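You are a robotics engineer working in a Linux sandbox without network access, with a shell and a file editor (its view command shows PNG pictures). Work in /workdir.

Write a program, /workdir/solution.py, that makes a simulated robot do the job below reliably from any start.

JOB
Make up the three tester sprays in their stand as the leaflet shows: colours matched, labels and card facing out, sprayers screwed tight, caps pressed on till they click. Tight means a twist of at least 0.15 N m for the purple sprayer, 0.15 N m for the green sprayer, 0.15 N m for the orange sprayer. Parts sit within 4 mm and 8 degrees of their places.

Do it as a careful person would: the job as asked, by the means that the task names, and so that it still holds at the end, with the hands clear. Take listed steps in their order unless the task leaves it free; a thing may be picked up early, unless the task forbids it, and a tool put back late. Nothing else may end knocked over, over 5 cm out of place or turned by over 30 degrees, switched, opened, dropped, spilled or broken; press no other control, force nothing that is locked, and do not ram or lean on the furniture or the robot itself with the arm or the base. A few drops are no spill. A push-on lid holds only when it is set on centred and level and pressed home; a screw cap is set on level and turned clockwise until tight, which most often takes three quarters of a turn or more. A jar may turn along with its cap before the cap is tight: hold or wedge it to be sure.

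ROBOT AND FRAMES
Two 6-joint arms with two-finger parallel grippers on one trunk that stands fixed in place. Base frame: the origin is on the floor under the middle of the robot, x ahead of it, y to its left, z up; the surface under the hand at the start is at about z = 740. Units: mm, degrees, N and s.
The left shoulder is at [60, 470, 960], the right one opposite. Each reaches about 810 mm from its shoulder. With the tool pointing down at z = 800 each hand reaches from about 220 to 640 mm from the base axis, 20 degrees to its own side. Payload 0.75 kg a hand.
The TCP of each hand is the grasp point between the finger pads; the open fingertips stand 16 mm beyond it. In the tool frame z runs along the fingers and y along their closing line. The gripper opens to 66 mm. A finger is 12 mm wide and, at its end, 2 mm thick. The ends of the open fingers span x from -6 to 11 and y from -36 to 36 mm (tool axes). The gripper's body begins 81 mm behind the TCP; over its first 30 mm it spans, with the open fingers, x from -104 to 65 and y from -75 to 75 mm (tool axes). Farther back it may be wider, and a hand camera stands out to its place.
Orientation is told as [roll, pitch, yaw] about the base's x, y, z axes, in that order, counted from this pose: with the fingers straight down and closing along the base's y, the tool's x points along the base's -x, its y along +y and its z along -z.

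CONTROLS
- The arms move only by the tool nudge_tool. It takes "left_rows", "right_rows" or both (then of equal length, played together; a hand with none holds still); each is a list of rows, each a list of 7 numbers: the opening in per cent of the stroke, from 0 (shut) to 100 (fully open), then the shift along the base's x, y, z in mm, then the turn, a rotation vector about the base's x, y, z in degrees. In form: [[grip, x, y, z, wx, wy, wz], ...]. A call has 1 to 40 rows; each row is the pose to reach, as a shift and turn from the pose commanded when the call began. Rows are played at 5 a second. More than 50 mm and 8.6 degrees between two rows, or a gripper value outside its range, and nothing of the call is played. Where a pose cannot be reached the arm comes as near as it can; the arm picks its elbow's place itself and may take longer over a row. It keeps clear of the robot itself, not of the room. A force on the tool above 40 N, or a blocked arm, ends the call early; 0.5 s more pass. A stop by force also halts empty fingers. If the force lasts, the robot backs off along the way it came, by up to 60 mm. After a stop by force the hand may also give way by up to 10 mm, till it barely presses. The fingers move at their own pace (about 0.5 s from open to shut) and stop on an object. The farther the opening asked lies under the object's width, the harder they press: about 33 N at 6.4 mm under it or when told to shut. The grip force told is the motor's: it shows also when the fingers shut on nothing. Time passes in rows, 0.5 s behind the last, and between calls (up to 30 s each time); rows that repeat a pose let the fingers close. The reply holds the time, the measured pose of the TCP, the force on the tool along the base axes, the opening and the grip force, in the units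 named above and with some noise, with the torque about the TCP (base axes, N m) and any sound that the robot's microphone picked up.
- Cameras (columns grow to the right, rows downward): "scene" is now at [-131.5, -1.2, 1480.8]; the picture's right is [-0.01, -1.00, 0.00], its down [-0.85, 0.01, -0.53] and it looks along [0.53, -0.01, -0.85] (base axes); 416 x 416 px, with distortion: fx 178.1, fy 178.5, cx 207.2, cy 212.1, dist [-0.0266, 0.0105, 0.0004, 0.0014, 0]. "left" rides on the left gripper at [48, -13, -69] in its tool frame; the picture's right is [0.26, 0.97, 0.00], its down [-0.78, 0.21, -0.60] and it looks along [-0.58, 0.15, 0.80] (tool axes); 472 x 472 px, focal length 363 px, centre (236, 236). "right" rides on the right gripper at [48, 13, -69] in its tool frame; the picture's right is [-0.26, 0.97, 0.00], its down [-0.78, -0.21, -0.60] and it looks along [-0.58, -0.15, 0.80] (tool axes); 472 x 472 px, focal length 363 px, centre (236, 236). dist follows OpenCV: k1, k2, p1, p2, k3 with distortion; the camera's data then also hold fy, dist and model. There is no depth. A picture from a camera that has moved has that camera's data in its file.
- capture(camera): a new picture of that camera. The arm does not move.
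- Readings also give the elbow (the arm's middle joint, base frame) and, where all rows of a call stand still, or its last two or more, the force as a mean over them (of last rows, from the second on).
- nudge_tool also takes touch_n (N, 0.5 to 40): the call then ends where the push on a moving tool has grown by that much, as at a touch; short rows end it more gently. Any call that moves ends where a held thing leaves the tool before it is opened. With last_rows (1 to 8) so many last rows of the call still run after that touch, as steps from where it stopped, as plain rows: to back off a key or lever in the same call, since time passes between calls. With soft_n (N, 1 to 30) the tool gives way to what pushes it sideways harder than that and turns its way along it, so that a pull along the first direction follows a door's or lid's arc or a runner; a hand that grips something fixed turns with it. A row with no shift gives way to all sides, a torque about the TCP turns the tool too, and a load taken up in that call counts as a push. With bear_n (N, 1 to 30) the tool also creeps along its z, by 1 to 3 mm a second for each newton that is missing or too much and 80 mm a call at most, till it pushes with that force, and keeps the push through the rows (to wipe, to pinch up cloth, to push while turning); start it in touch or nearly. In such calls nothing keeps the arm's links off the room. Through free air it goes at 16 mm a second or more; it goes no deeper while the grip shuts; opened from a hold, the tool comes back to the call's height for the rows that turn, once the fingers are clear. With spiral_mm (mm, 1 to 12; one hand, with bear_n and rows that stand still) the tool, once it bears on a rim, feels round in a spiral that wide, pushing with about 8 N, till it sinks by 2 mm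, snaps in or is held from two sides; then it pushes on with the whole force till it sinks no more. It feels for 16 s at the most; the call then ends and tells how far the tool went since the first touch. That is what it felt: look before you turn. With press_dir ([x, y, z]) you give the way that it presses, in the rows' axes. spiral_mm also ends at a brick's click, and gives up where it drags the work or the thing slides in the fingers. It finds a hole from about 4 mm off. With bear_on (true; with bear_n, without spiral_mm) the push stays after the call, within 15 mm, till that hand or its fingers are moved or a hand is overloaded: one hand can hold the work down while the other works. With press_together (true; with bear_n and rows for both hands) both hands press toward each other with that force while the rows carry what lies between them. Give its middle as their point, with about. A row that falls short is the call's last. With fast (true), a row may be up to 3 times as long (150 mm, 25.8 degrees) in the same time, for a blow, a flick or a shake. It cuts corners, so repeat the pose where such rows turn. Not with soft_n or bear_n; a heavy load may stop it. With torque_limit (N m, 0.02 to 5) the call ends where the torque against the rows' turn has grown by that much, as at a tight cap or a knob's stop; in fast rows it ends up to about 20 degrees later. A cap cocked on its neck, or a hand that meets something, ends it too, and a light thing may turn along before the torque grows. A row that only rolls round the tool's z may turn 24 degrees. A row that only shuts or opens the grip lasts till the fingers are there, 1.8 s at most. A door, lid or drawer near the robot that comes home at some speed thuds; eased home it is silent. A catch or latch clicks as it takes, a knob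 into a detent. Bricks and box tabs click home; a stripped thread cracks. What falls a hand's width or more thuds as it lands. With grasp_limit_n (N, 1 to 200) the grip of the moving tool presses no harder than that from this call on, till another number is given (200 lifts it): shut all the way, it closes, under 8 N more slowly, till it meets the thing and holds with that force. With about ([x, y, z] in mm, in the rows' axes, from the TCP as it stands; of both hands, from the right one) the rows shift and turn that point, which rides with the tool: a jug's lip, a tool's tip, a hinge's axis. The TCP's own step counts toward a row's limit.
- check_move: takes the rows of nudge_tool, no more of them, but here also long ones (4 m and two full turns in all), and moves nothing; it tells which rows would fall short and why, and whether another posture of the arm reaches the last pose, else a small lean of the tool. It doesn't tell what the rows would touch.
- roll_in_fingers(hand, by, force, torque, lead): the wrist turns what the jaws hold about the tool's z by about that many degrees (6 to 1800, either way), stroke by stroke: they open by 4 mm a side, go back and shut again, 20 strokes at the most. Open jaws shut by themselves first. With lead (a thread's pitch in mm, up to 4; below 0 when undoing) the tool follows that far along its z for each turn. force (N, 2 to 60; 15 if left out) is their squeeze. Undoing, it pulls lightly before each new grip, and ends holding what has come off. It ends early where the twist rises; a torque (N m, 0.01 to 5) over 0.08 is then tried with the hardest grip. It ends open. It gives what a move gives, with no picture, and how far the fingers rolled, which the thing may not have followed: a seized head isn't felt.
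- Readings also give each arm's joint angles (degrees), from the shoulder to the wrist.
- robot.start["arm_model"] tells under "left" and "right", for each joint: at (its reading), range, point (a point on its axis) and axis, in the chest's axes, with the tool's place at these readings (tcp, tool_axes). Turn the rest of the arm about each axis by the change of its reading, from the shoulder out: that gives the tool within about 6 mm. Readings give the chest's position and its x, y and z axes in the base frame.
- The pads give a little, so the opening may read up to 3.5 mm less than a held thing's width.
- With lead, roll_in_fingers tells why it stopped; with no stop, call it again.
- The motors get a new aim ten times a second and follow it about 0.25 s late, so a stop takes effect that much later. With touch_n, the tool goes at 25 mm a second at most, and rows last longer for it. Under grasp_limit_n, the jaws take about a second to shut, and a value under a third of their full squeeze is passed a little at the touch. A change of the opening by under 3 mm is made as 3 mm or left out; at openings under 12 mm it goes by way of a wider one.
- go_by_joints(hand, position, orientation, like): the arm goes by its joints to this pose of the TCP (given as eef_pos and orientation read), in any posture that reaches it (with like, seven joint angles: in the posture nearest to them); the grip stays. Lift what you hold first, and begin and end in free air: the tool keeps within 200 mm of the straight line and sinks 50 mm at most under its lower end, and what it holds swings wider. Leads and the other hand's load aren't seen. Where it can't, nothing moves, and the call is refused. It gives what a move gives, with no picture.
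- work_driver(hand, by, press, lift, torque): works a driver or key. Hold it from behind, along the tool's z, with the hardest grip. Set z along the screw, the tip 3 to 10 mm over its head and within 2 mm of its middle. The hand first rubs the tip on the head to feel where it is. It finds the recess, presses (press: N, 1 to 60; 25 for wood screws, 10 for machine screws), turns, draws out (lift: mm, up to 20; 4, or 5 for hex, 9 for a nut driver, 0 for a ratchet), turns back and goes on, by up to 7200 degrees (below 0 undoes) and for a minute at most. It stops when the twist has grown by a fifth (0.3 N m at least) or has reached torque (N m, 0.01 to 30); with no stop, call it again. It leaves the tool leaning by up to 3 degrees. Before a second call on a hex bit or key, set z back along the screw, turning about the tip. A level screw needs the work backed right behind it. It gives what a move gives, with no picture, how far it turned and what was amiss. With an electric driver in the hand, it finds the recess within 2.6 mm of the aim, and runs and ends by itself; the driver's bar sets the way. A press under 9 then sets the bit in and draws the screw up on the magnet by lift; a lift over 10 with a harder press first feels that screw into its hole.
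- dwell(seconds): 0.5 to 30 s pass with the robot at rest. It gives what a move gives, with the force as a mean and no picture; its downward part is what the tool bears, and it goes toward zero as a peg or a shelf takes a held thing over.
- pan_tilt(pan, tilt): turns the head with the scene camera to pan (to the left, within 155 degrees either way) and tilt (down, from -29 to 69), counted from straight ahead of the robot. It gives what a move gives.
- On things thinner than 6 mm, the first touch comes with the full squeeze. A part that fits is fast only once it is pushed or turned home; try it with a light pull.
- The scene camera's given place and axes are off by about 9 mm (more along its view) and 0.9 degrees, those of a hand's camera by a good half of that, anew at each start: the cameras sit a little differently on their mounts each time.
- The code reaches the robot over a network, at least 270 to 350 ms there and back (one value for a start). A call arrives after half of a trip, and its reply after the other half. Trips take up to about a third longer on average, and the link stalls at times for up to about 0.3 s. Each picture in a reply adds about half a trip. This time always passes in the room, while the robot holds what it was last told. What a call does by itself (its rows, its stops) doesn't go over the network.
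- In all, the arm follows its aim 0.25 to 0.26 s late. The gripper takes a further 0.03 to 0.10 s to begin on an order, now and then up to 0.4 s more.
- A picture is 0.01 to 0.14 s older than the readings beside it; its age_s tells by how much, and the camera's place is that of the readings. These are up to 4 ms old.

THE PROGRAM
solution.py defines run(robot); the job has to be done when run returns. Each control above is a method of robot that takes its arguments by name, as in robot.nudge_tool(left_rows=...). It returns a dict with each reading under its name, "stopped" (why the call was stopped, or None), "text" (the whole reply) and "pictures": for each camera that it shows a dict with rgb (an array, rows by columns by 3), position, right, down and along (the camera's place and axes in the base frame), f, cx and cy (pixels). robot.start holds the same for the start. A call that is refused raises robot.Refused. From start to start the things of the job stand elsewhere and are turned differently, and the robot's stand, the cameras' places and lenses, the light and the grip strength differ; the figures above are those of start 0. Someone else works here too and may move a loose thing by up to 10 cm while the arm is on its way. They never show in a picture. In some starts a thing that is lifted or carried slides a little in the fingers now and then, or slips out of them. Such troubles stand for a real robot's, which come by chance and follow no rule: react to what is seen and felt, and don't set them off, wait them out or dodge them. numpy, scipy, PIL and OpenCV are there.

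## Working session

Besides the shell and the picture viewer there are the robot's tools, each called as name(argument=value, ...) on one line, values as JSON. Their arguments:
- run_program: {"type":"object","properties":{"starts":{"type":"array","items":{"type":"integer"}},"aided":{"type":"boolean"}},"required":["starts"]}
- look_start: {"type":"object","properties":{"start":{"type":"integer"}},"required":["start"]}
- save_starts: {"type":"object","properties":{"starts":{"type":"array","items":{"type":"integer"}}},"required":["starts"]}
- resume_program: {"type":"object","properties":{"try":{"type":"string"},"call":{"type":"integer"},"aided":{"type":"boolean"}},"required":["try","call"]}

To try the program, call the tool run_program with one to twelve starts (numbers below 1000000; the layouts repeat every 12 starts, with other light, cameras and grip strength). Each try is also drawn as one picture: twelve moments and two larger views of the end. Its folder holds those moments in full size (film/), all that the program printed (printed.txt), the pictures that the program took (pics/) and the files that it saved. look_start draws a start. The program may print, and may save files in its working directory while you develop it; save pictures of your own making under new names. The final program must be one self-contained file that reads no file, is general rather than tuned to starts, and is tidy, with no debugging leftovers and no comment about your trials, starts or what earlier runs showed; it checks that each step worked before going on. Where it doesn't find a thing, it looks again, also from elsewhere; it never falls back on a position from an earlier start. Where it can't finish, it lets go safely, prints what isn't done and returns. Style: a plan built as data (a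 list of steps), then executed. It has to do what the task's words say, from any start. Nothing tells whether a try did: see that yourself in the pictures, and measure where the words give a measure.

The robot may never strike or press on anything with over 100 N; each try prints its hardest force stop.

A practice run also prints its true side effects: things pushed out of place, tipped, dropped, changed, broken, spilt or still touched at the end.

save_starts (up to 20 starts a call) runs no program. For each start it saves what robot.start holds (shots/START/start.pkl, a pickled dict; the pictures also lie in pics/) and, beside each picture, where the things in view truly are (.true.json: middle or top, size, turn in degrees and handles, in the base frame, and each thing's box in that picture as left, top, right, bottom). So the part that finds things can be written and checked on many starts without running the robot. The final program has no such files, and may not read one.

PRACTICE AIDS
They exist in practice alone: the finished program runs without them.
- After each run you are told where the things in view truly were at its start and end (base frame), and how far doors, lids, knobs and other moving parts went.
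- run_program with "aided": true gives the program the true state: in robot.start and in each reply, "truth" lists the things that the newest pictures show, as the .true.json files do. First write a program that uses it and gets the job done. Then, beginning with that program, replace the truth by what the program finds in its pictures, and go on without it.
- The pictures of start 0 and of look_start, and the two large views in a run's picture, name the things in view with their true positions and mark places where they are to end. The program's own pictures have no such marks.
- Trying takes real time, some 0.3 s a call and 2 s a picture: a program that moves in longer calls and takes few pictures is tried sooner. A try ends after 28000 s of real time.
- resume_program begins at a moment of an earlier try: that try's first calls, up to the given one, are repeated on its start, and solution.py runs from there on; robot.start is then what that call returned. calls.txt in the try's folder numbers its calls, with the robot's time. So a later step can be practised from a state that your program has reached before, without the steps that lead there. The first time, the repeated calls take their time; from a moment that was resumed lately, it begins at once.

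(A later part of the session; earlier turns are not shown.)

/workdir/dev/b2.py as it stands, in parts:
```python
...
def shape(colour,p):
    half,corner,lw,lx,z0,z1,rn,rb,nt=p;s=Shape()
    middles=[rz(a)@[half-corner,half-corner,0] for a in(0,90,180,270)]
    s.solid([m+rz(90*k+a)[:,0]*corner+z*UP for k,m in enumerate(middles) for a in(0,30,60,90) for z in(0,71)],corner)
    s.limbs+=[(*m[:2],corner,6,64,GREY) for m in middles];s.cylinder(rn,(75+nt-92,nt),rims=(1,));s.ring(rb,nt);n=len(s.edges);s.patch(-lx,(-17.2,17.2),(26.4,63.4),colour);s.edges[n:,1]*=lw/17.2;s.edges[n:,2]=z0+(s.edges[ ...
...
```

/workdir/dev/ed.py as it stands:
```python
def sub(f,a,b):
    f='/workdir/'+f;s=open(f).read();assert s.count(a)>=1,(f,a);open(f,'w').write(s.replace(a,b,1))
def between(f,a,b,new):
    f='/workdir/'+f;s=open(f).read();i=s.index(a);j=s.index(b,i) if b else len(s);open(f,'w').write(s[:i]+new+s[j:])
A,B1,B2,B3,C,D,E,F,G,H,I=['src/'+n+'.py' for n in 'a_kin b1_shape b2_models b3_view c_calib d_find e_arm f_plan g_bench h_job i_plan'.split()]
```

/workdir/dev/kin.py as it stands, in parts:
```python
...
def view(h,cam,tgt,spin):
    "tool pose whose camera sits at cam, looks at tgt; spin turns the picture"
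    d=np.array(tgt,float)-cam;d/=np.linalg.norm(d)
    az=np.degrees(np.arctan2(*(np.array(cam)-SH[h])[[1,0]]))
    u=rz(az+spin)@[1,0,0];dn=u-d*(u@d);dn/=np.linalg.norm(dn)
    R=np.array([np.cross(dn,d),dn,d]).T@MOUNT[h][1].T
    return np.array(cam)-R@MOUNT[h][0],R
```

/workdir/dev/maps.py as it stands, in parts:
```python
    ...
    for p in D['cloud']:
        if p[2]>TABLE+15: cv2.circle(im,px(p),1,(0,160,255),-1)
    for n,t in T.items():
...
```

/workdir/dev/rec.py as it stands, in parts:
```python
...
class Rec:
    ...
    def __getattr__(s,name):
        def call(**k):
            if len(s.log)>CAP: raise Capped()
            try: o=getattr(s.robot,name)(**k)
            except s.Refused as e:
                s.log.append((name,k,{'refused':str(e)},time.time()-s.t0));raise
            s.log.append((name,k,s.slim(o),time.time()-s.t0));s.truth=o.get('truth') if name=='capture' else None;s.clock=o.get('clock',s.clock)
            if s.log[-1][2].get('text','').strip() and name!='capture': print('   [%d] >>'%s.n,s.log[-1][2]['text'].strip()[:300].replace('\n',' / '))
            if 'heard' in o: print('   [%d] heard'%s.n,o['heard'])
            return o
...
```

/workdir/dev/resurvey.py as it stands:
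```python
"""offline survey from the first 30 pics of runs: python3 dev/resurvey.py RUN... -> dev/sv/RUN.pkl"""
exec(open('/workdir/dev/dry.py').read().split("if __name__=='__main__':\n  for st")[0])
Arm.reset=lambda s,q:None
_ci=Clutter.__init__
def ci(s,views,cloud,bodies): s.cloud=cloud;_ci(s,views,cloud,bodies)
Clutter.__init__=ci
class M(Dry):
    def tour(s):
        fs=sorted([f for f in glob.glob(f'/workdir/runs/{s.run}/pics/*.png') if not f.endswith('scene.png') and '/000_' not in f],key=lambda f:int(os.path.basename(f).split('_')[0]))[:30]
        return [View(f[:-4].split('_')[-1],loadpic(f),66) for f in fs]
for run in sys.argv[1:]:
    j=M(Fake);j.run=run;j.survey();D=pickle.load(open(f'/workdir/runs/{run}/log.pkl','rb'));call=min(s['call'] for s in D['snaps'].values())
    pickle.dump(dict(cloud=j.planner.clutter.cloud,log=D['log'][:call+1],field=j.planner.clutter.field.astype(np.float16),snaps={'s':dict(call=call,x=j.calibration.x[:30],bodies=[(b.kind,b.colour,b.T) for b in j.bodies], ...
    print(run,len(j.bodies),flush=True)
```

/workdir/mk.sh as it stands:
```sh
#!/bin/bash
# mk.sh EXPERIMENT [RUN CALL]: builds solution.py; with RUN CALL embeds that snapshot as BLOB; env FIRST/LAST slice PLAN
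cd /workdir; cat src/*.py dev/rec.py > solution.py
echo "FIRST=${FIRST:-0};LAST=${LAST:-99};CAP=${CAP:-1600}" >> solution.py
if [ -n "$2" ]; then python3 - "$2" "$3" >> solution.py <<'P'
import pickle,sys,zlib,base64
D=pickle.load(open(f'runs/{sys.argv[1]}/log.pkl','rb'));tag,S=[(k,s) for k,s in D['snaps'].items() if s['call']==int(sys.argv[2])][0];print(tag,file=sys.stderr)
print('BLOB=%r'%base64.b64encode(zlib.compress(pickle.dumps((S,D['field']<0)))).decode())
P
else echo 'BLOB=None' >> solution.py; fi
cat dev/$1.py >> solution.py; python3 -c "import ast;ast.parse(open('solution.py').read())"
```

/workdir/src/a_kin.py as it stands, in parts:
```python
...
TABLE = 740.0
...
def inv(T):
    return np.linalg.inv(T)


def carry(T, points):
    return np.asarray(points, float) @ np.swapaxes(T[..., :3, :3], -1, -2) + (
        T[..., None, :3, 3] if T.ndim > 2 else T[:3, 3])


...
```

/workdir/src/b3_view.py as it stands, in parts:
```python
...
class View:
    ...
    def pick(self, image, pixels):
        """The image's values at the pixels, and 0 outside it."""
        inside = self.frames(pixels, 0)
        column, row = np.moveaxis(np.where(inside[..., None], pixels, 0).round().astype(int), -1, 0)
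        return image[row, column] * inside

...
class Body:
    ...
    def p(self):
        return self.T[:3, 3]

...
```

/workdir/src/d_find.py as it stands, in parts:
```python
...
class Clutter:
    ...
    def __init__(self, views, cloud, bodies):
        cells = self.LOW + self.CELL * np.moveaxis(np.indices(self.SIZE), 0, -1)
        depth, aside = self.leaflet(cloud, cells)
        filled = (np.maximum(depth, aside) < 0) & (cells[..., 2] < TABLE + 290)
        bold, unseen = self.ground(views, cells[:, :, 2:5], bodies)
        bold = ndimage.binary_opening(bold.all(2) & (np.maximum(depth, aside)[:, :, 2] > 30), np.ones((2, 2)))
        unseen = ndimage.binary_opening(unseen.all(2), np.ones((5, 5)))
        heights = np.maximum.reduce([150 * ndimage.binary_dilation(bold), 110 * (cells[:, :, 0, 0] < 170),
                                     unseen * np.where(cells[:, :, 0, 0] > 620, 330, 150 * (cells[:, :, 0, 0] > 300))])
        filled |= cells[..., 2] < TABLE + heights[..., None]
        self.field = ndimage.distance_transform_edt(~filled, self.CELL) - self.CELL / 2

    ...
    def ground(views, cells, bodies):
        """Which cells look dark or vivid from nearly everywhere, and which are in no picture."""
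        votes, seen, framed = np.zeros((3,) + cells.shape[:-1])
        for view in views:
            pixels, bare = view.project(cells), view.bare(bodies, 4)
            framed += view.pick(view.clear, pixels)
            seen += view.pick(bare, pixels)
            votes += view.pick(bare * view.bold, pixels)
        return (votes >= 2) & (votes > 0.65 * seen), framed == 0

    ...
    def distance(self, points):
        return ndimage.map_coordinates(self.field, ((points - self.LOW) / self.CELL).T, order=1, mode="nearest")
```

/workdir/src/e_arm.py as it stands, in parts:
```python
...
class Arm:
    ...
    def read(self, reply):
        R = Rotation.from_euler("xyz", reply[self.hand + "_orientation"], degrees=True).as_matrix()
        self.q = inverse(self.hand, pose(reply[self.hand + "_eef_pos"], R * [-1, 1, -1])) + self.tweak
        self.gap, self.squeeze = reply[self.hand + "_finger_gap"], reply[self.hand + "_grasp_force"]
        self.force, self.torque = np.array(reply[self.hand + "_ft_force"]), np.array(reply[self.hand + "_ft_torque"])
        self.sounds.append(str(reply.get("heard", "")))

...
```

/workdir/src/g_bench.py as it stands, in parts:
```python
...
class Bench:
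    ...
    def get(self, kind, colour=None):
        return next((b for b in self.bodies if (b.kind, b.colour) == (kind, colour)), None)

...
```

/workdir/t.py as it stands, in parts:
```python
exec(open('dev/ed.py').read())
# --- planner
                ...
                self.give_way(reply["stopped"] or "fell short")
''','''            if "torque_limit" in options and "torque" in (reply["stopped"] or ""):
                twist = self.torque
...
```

View /workdir/m.png

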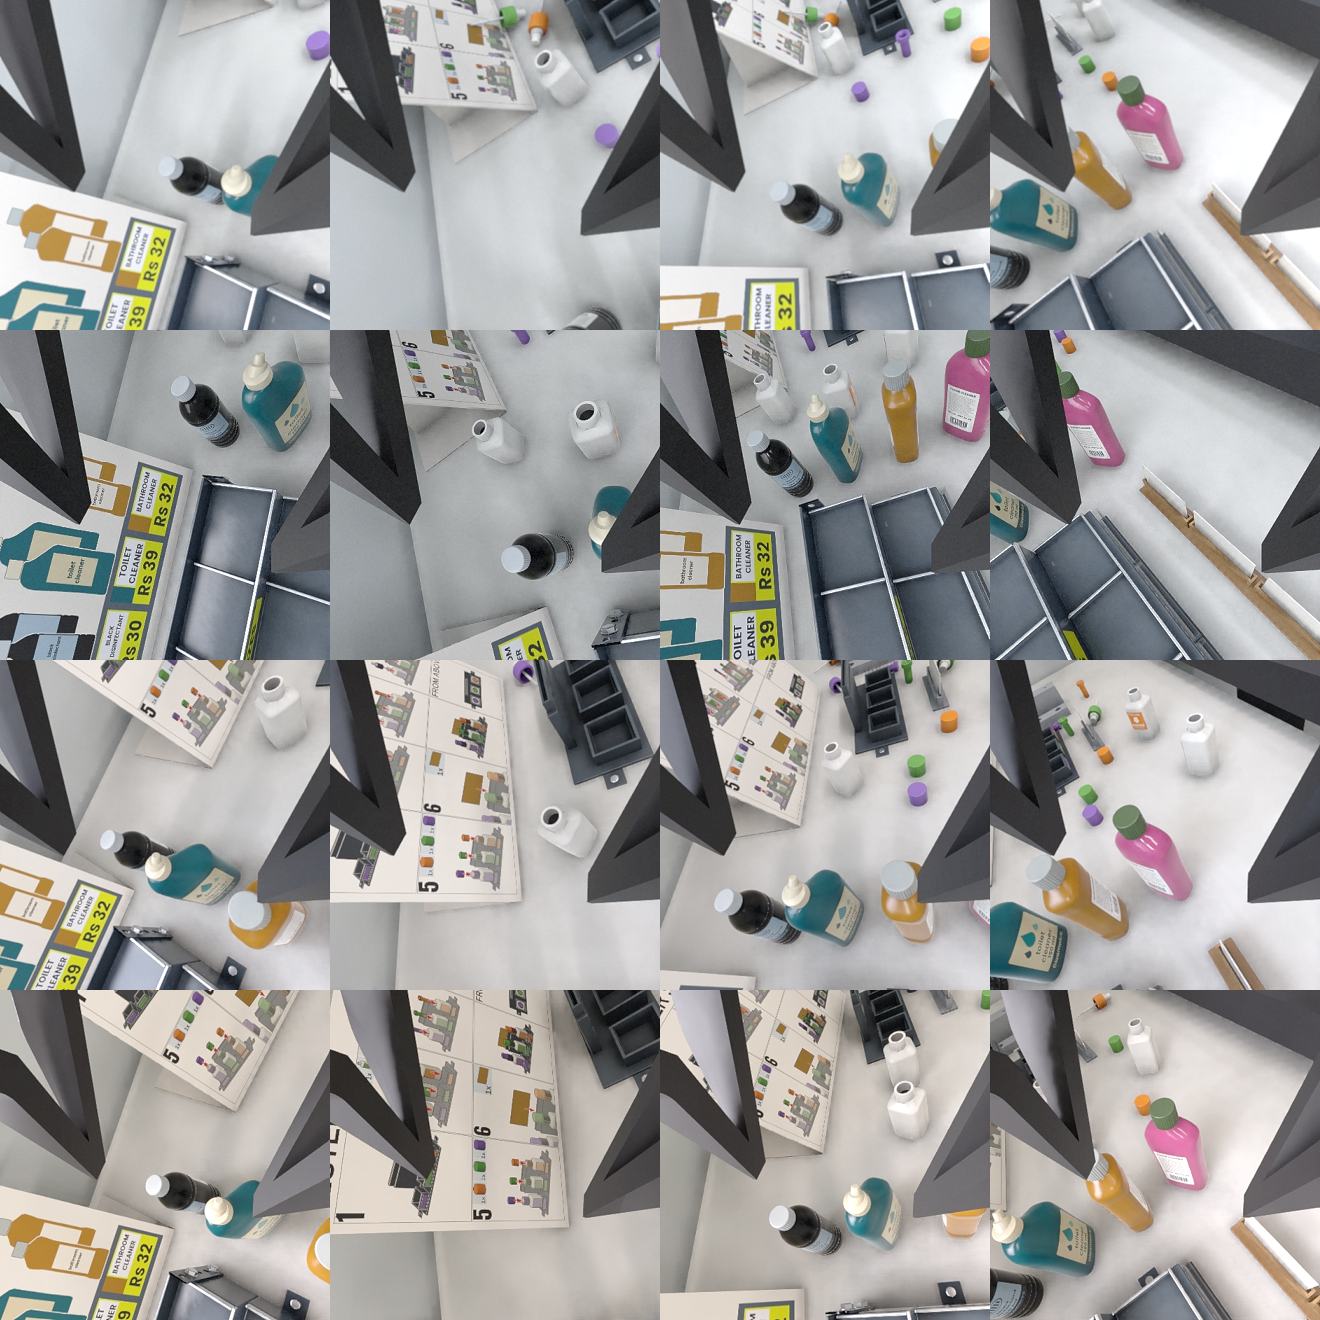

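```bash
cd /workdir && cat > /tmp/p.py <<'EOF'
exec(open('dev/ed.py').read())
sub(D,"            votes += view.pick(bare * view.bold, pixels)\n","            votes += view.pick(bare * cv2.morphologyEx(bare * view.bold, cv2.MORPH_CLOSE, np.ones((33, 33))), pixels)\n")
sub('dev/maps.py',"if p[2]>TABLE+15:","if 0:")
EOF
python3 /tmp/p.py; (python3 dev/resurvey.py 019_start7{2,3,4,5,6,7} & python3 dev/resurvey.py 019_start7{8,9} 019_start8{0,1,2,3}; wait) >/dev/null; python3 dev/maps.py >/dev/null
```

```text
(no output)
```

View /workdir/m.png

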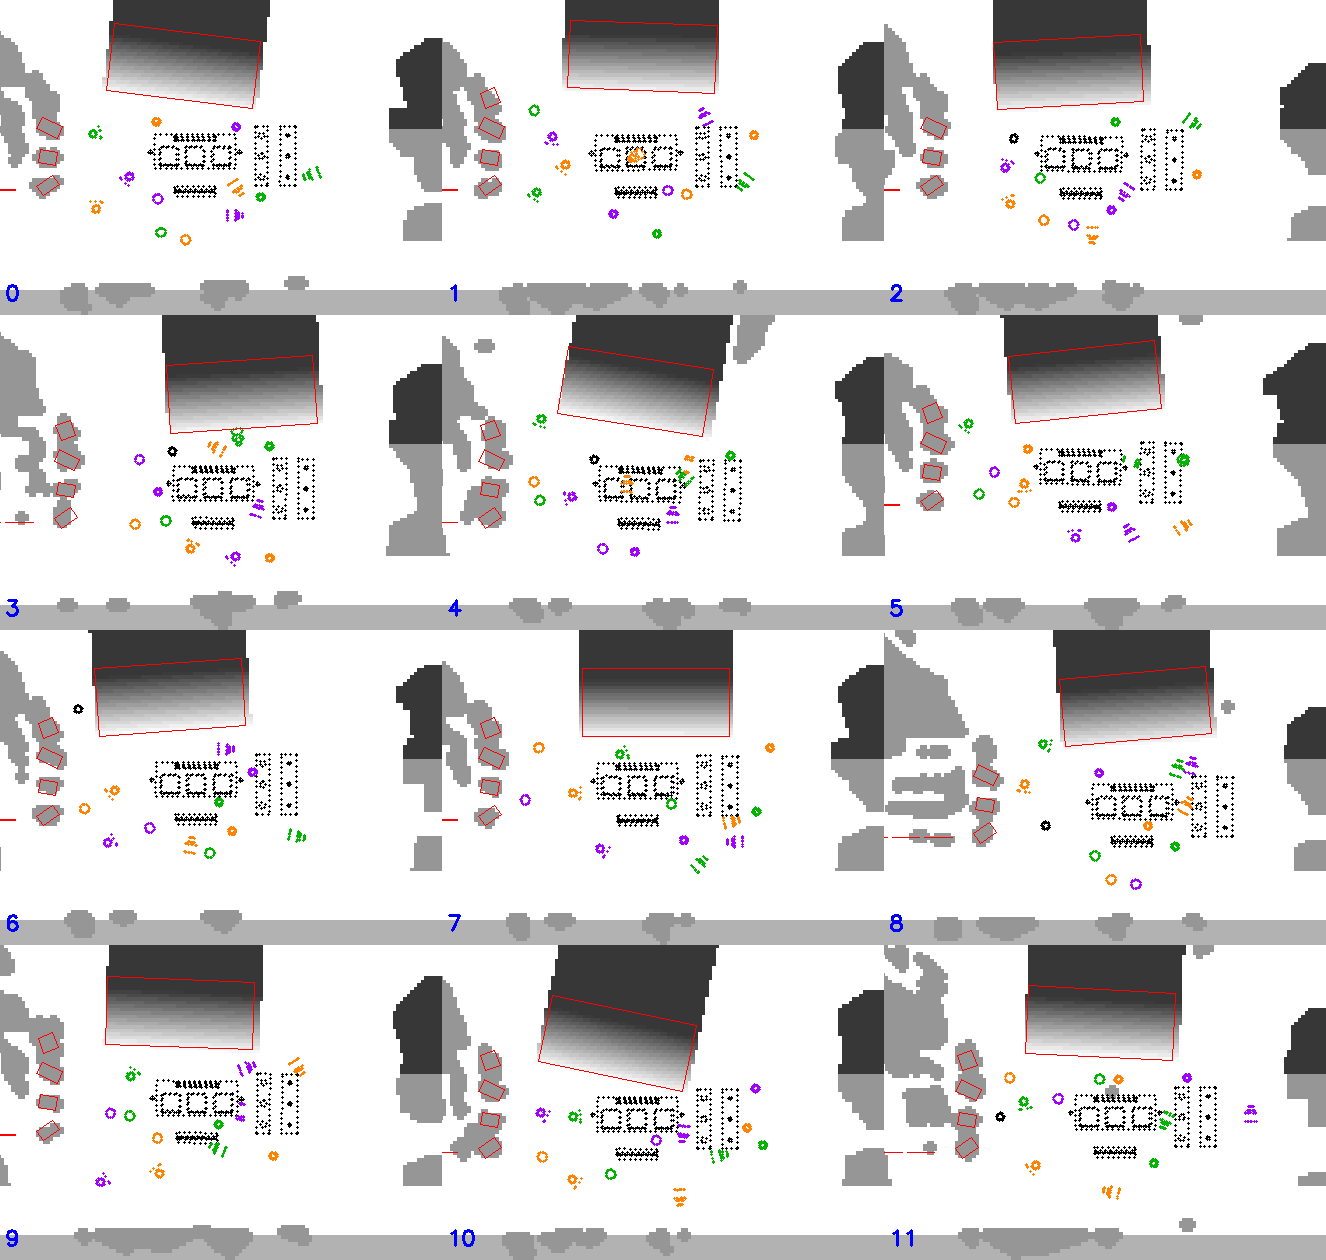

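```bash
cd /workdir && cat > /tmp/p.py <<'EOF'
exec(open('dev/ed.py').read())
sub(D,"""        bold, unseen = self.ground(views, cells[:, :, 2:5], bodies)
        bold = ndimage.binary_opening(bold.all(2) & (np.maximum(depth, aside)[:, :, 2] > 30), np.ones((2, 2)))
        unseen = ndimage.binary_opening(unseen.all(2), np.ones((5, 5)))
""","""        bold, unseen = self.ground(views, cells[:, :, 2:7], bodies)
        apart = np.min([b.shape.distance(carry(inv(b.T), cells[:, :, 2].reshape(-1, 3))) for b in bodies], 0).reshape(self.SIZE[:2])
        bold = ndimage.binary_opening(bold.all(2) & (np.minimum(np.maximum(depth, aside)[:, :, 2], apart) > 30), np.ones((2, 2)))
        unseen = ndimage.binary_opening(unseen[:, :, :3].all(2), np.ones((5, 5)))
""")
EOF
python3 /tmp/p.py; (python3 dev/resurvey.py 019_start7{2,3,4,5,6,7} & python3 dev/resurvey.py 019_start7{8,9} 019_start8{0,1,2,3}; wait) >/dev/null; python3 dev/maps.py >/dev/null
```

```text
(no output)
```

View /workdir/m.png

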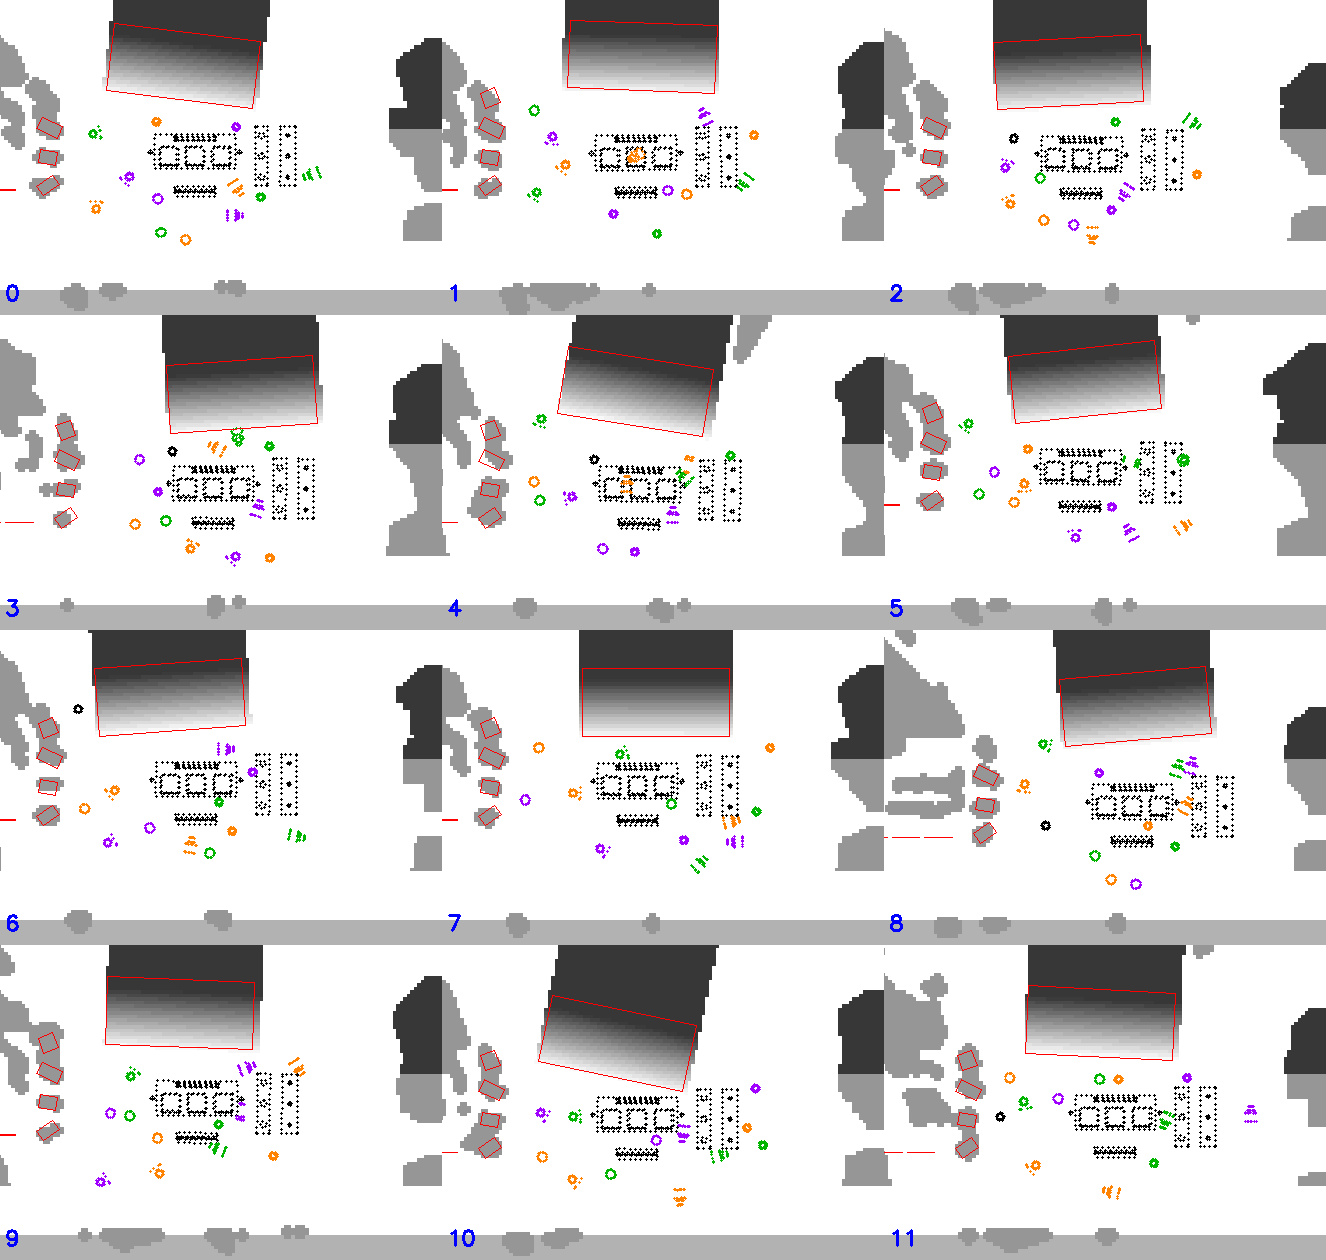

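```bash
cd /workdir && cat > /tmp/p.py <<'EOF'
exec(open('dev/ed.py').read())
sub(E,'''if "torque_limit" in options and "torque" in (reply["stopped"] or ""):''','''if "torque_limit" in options and reply["stopped"]:''')
sub('dev/rec.py',"            if 'heard' in o:","            if o.get('stopped'): print('   [%d] stopped:'%s.n,o['stopped'])\n            if 'heard' in o:")
EOF
python3 /tmp/p.py; (python3 dev/dry.py plan $(seq 72 77) > /tmp/a.txt 2>&1 & python3 dev/dry.py plan $(seq 78 83) > /tmp/b.txt 2>&1; wait); cat /tmp/a.txt /tmp/b.txt | grep -o '^[0-9]* \|[a-z]*:inf\|\[.*\]\|Setback.*' | tr '\n' ' '; ./mk.sh full; cp -r src bak/src_020
```

```text
0  [] 1  [] 2  [] 3  [] 4  [] 5  [] 6  gbot:inf [] 7  gbot:inf [] 8  gbot:inf [] 9  [] 10  [] 11  gcap:inf [] 
```

```bash
cd /workdir && ls -l solution.py && tail -15 solution.py && ls runs | tail -3 && ls bak
```

```text
-rw-r--r-- 1 agent agent 122228 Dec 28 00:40 solution.py
        if t['name']==TNAMES.get((part.kind,part.colour)): return f"{t['centre']} y{t['yaw']:.0f} t{t['tilt']}"
FIRST=0;LAST=99;CAP=1600
BLOB=None
def run(robot):
  import io,sys
  r=Rec(robot);plan=PLAN;out=sys.stdout;sys.stdout=open('out.txt','w',1)
  try:
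    j=r.job=Job(r)
    if BLOB:
        restore(j,BLOB);plan=PLAN[FIRST:]
    undone=j.work(plan[:LAST])
  except Capped: undone=['CAPPED']
  except Exception: undone=['CRASH'];traceback.print_exc(file=sys.stdout)
  finally: r.save();sys.stdout.close();sys.stdout=out
  print('UNDONE',undone,'setbacks',open('out.txt').read().count('Setback'))
019_start81
019_start82
019_start83
src_017
src_019
src_020
src_1815
src_1830
```

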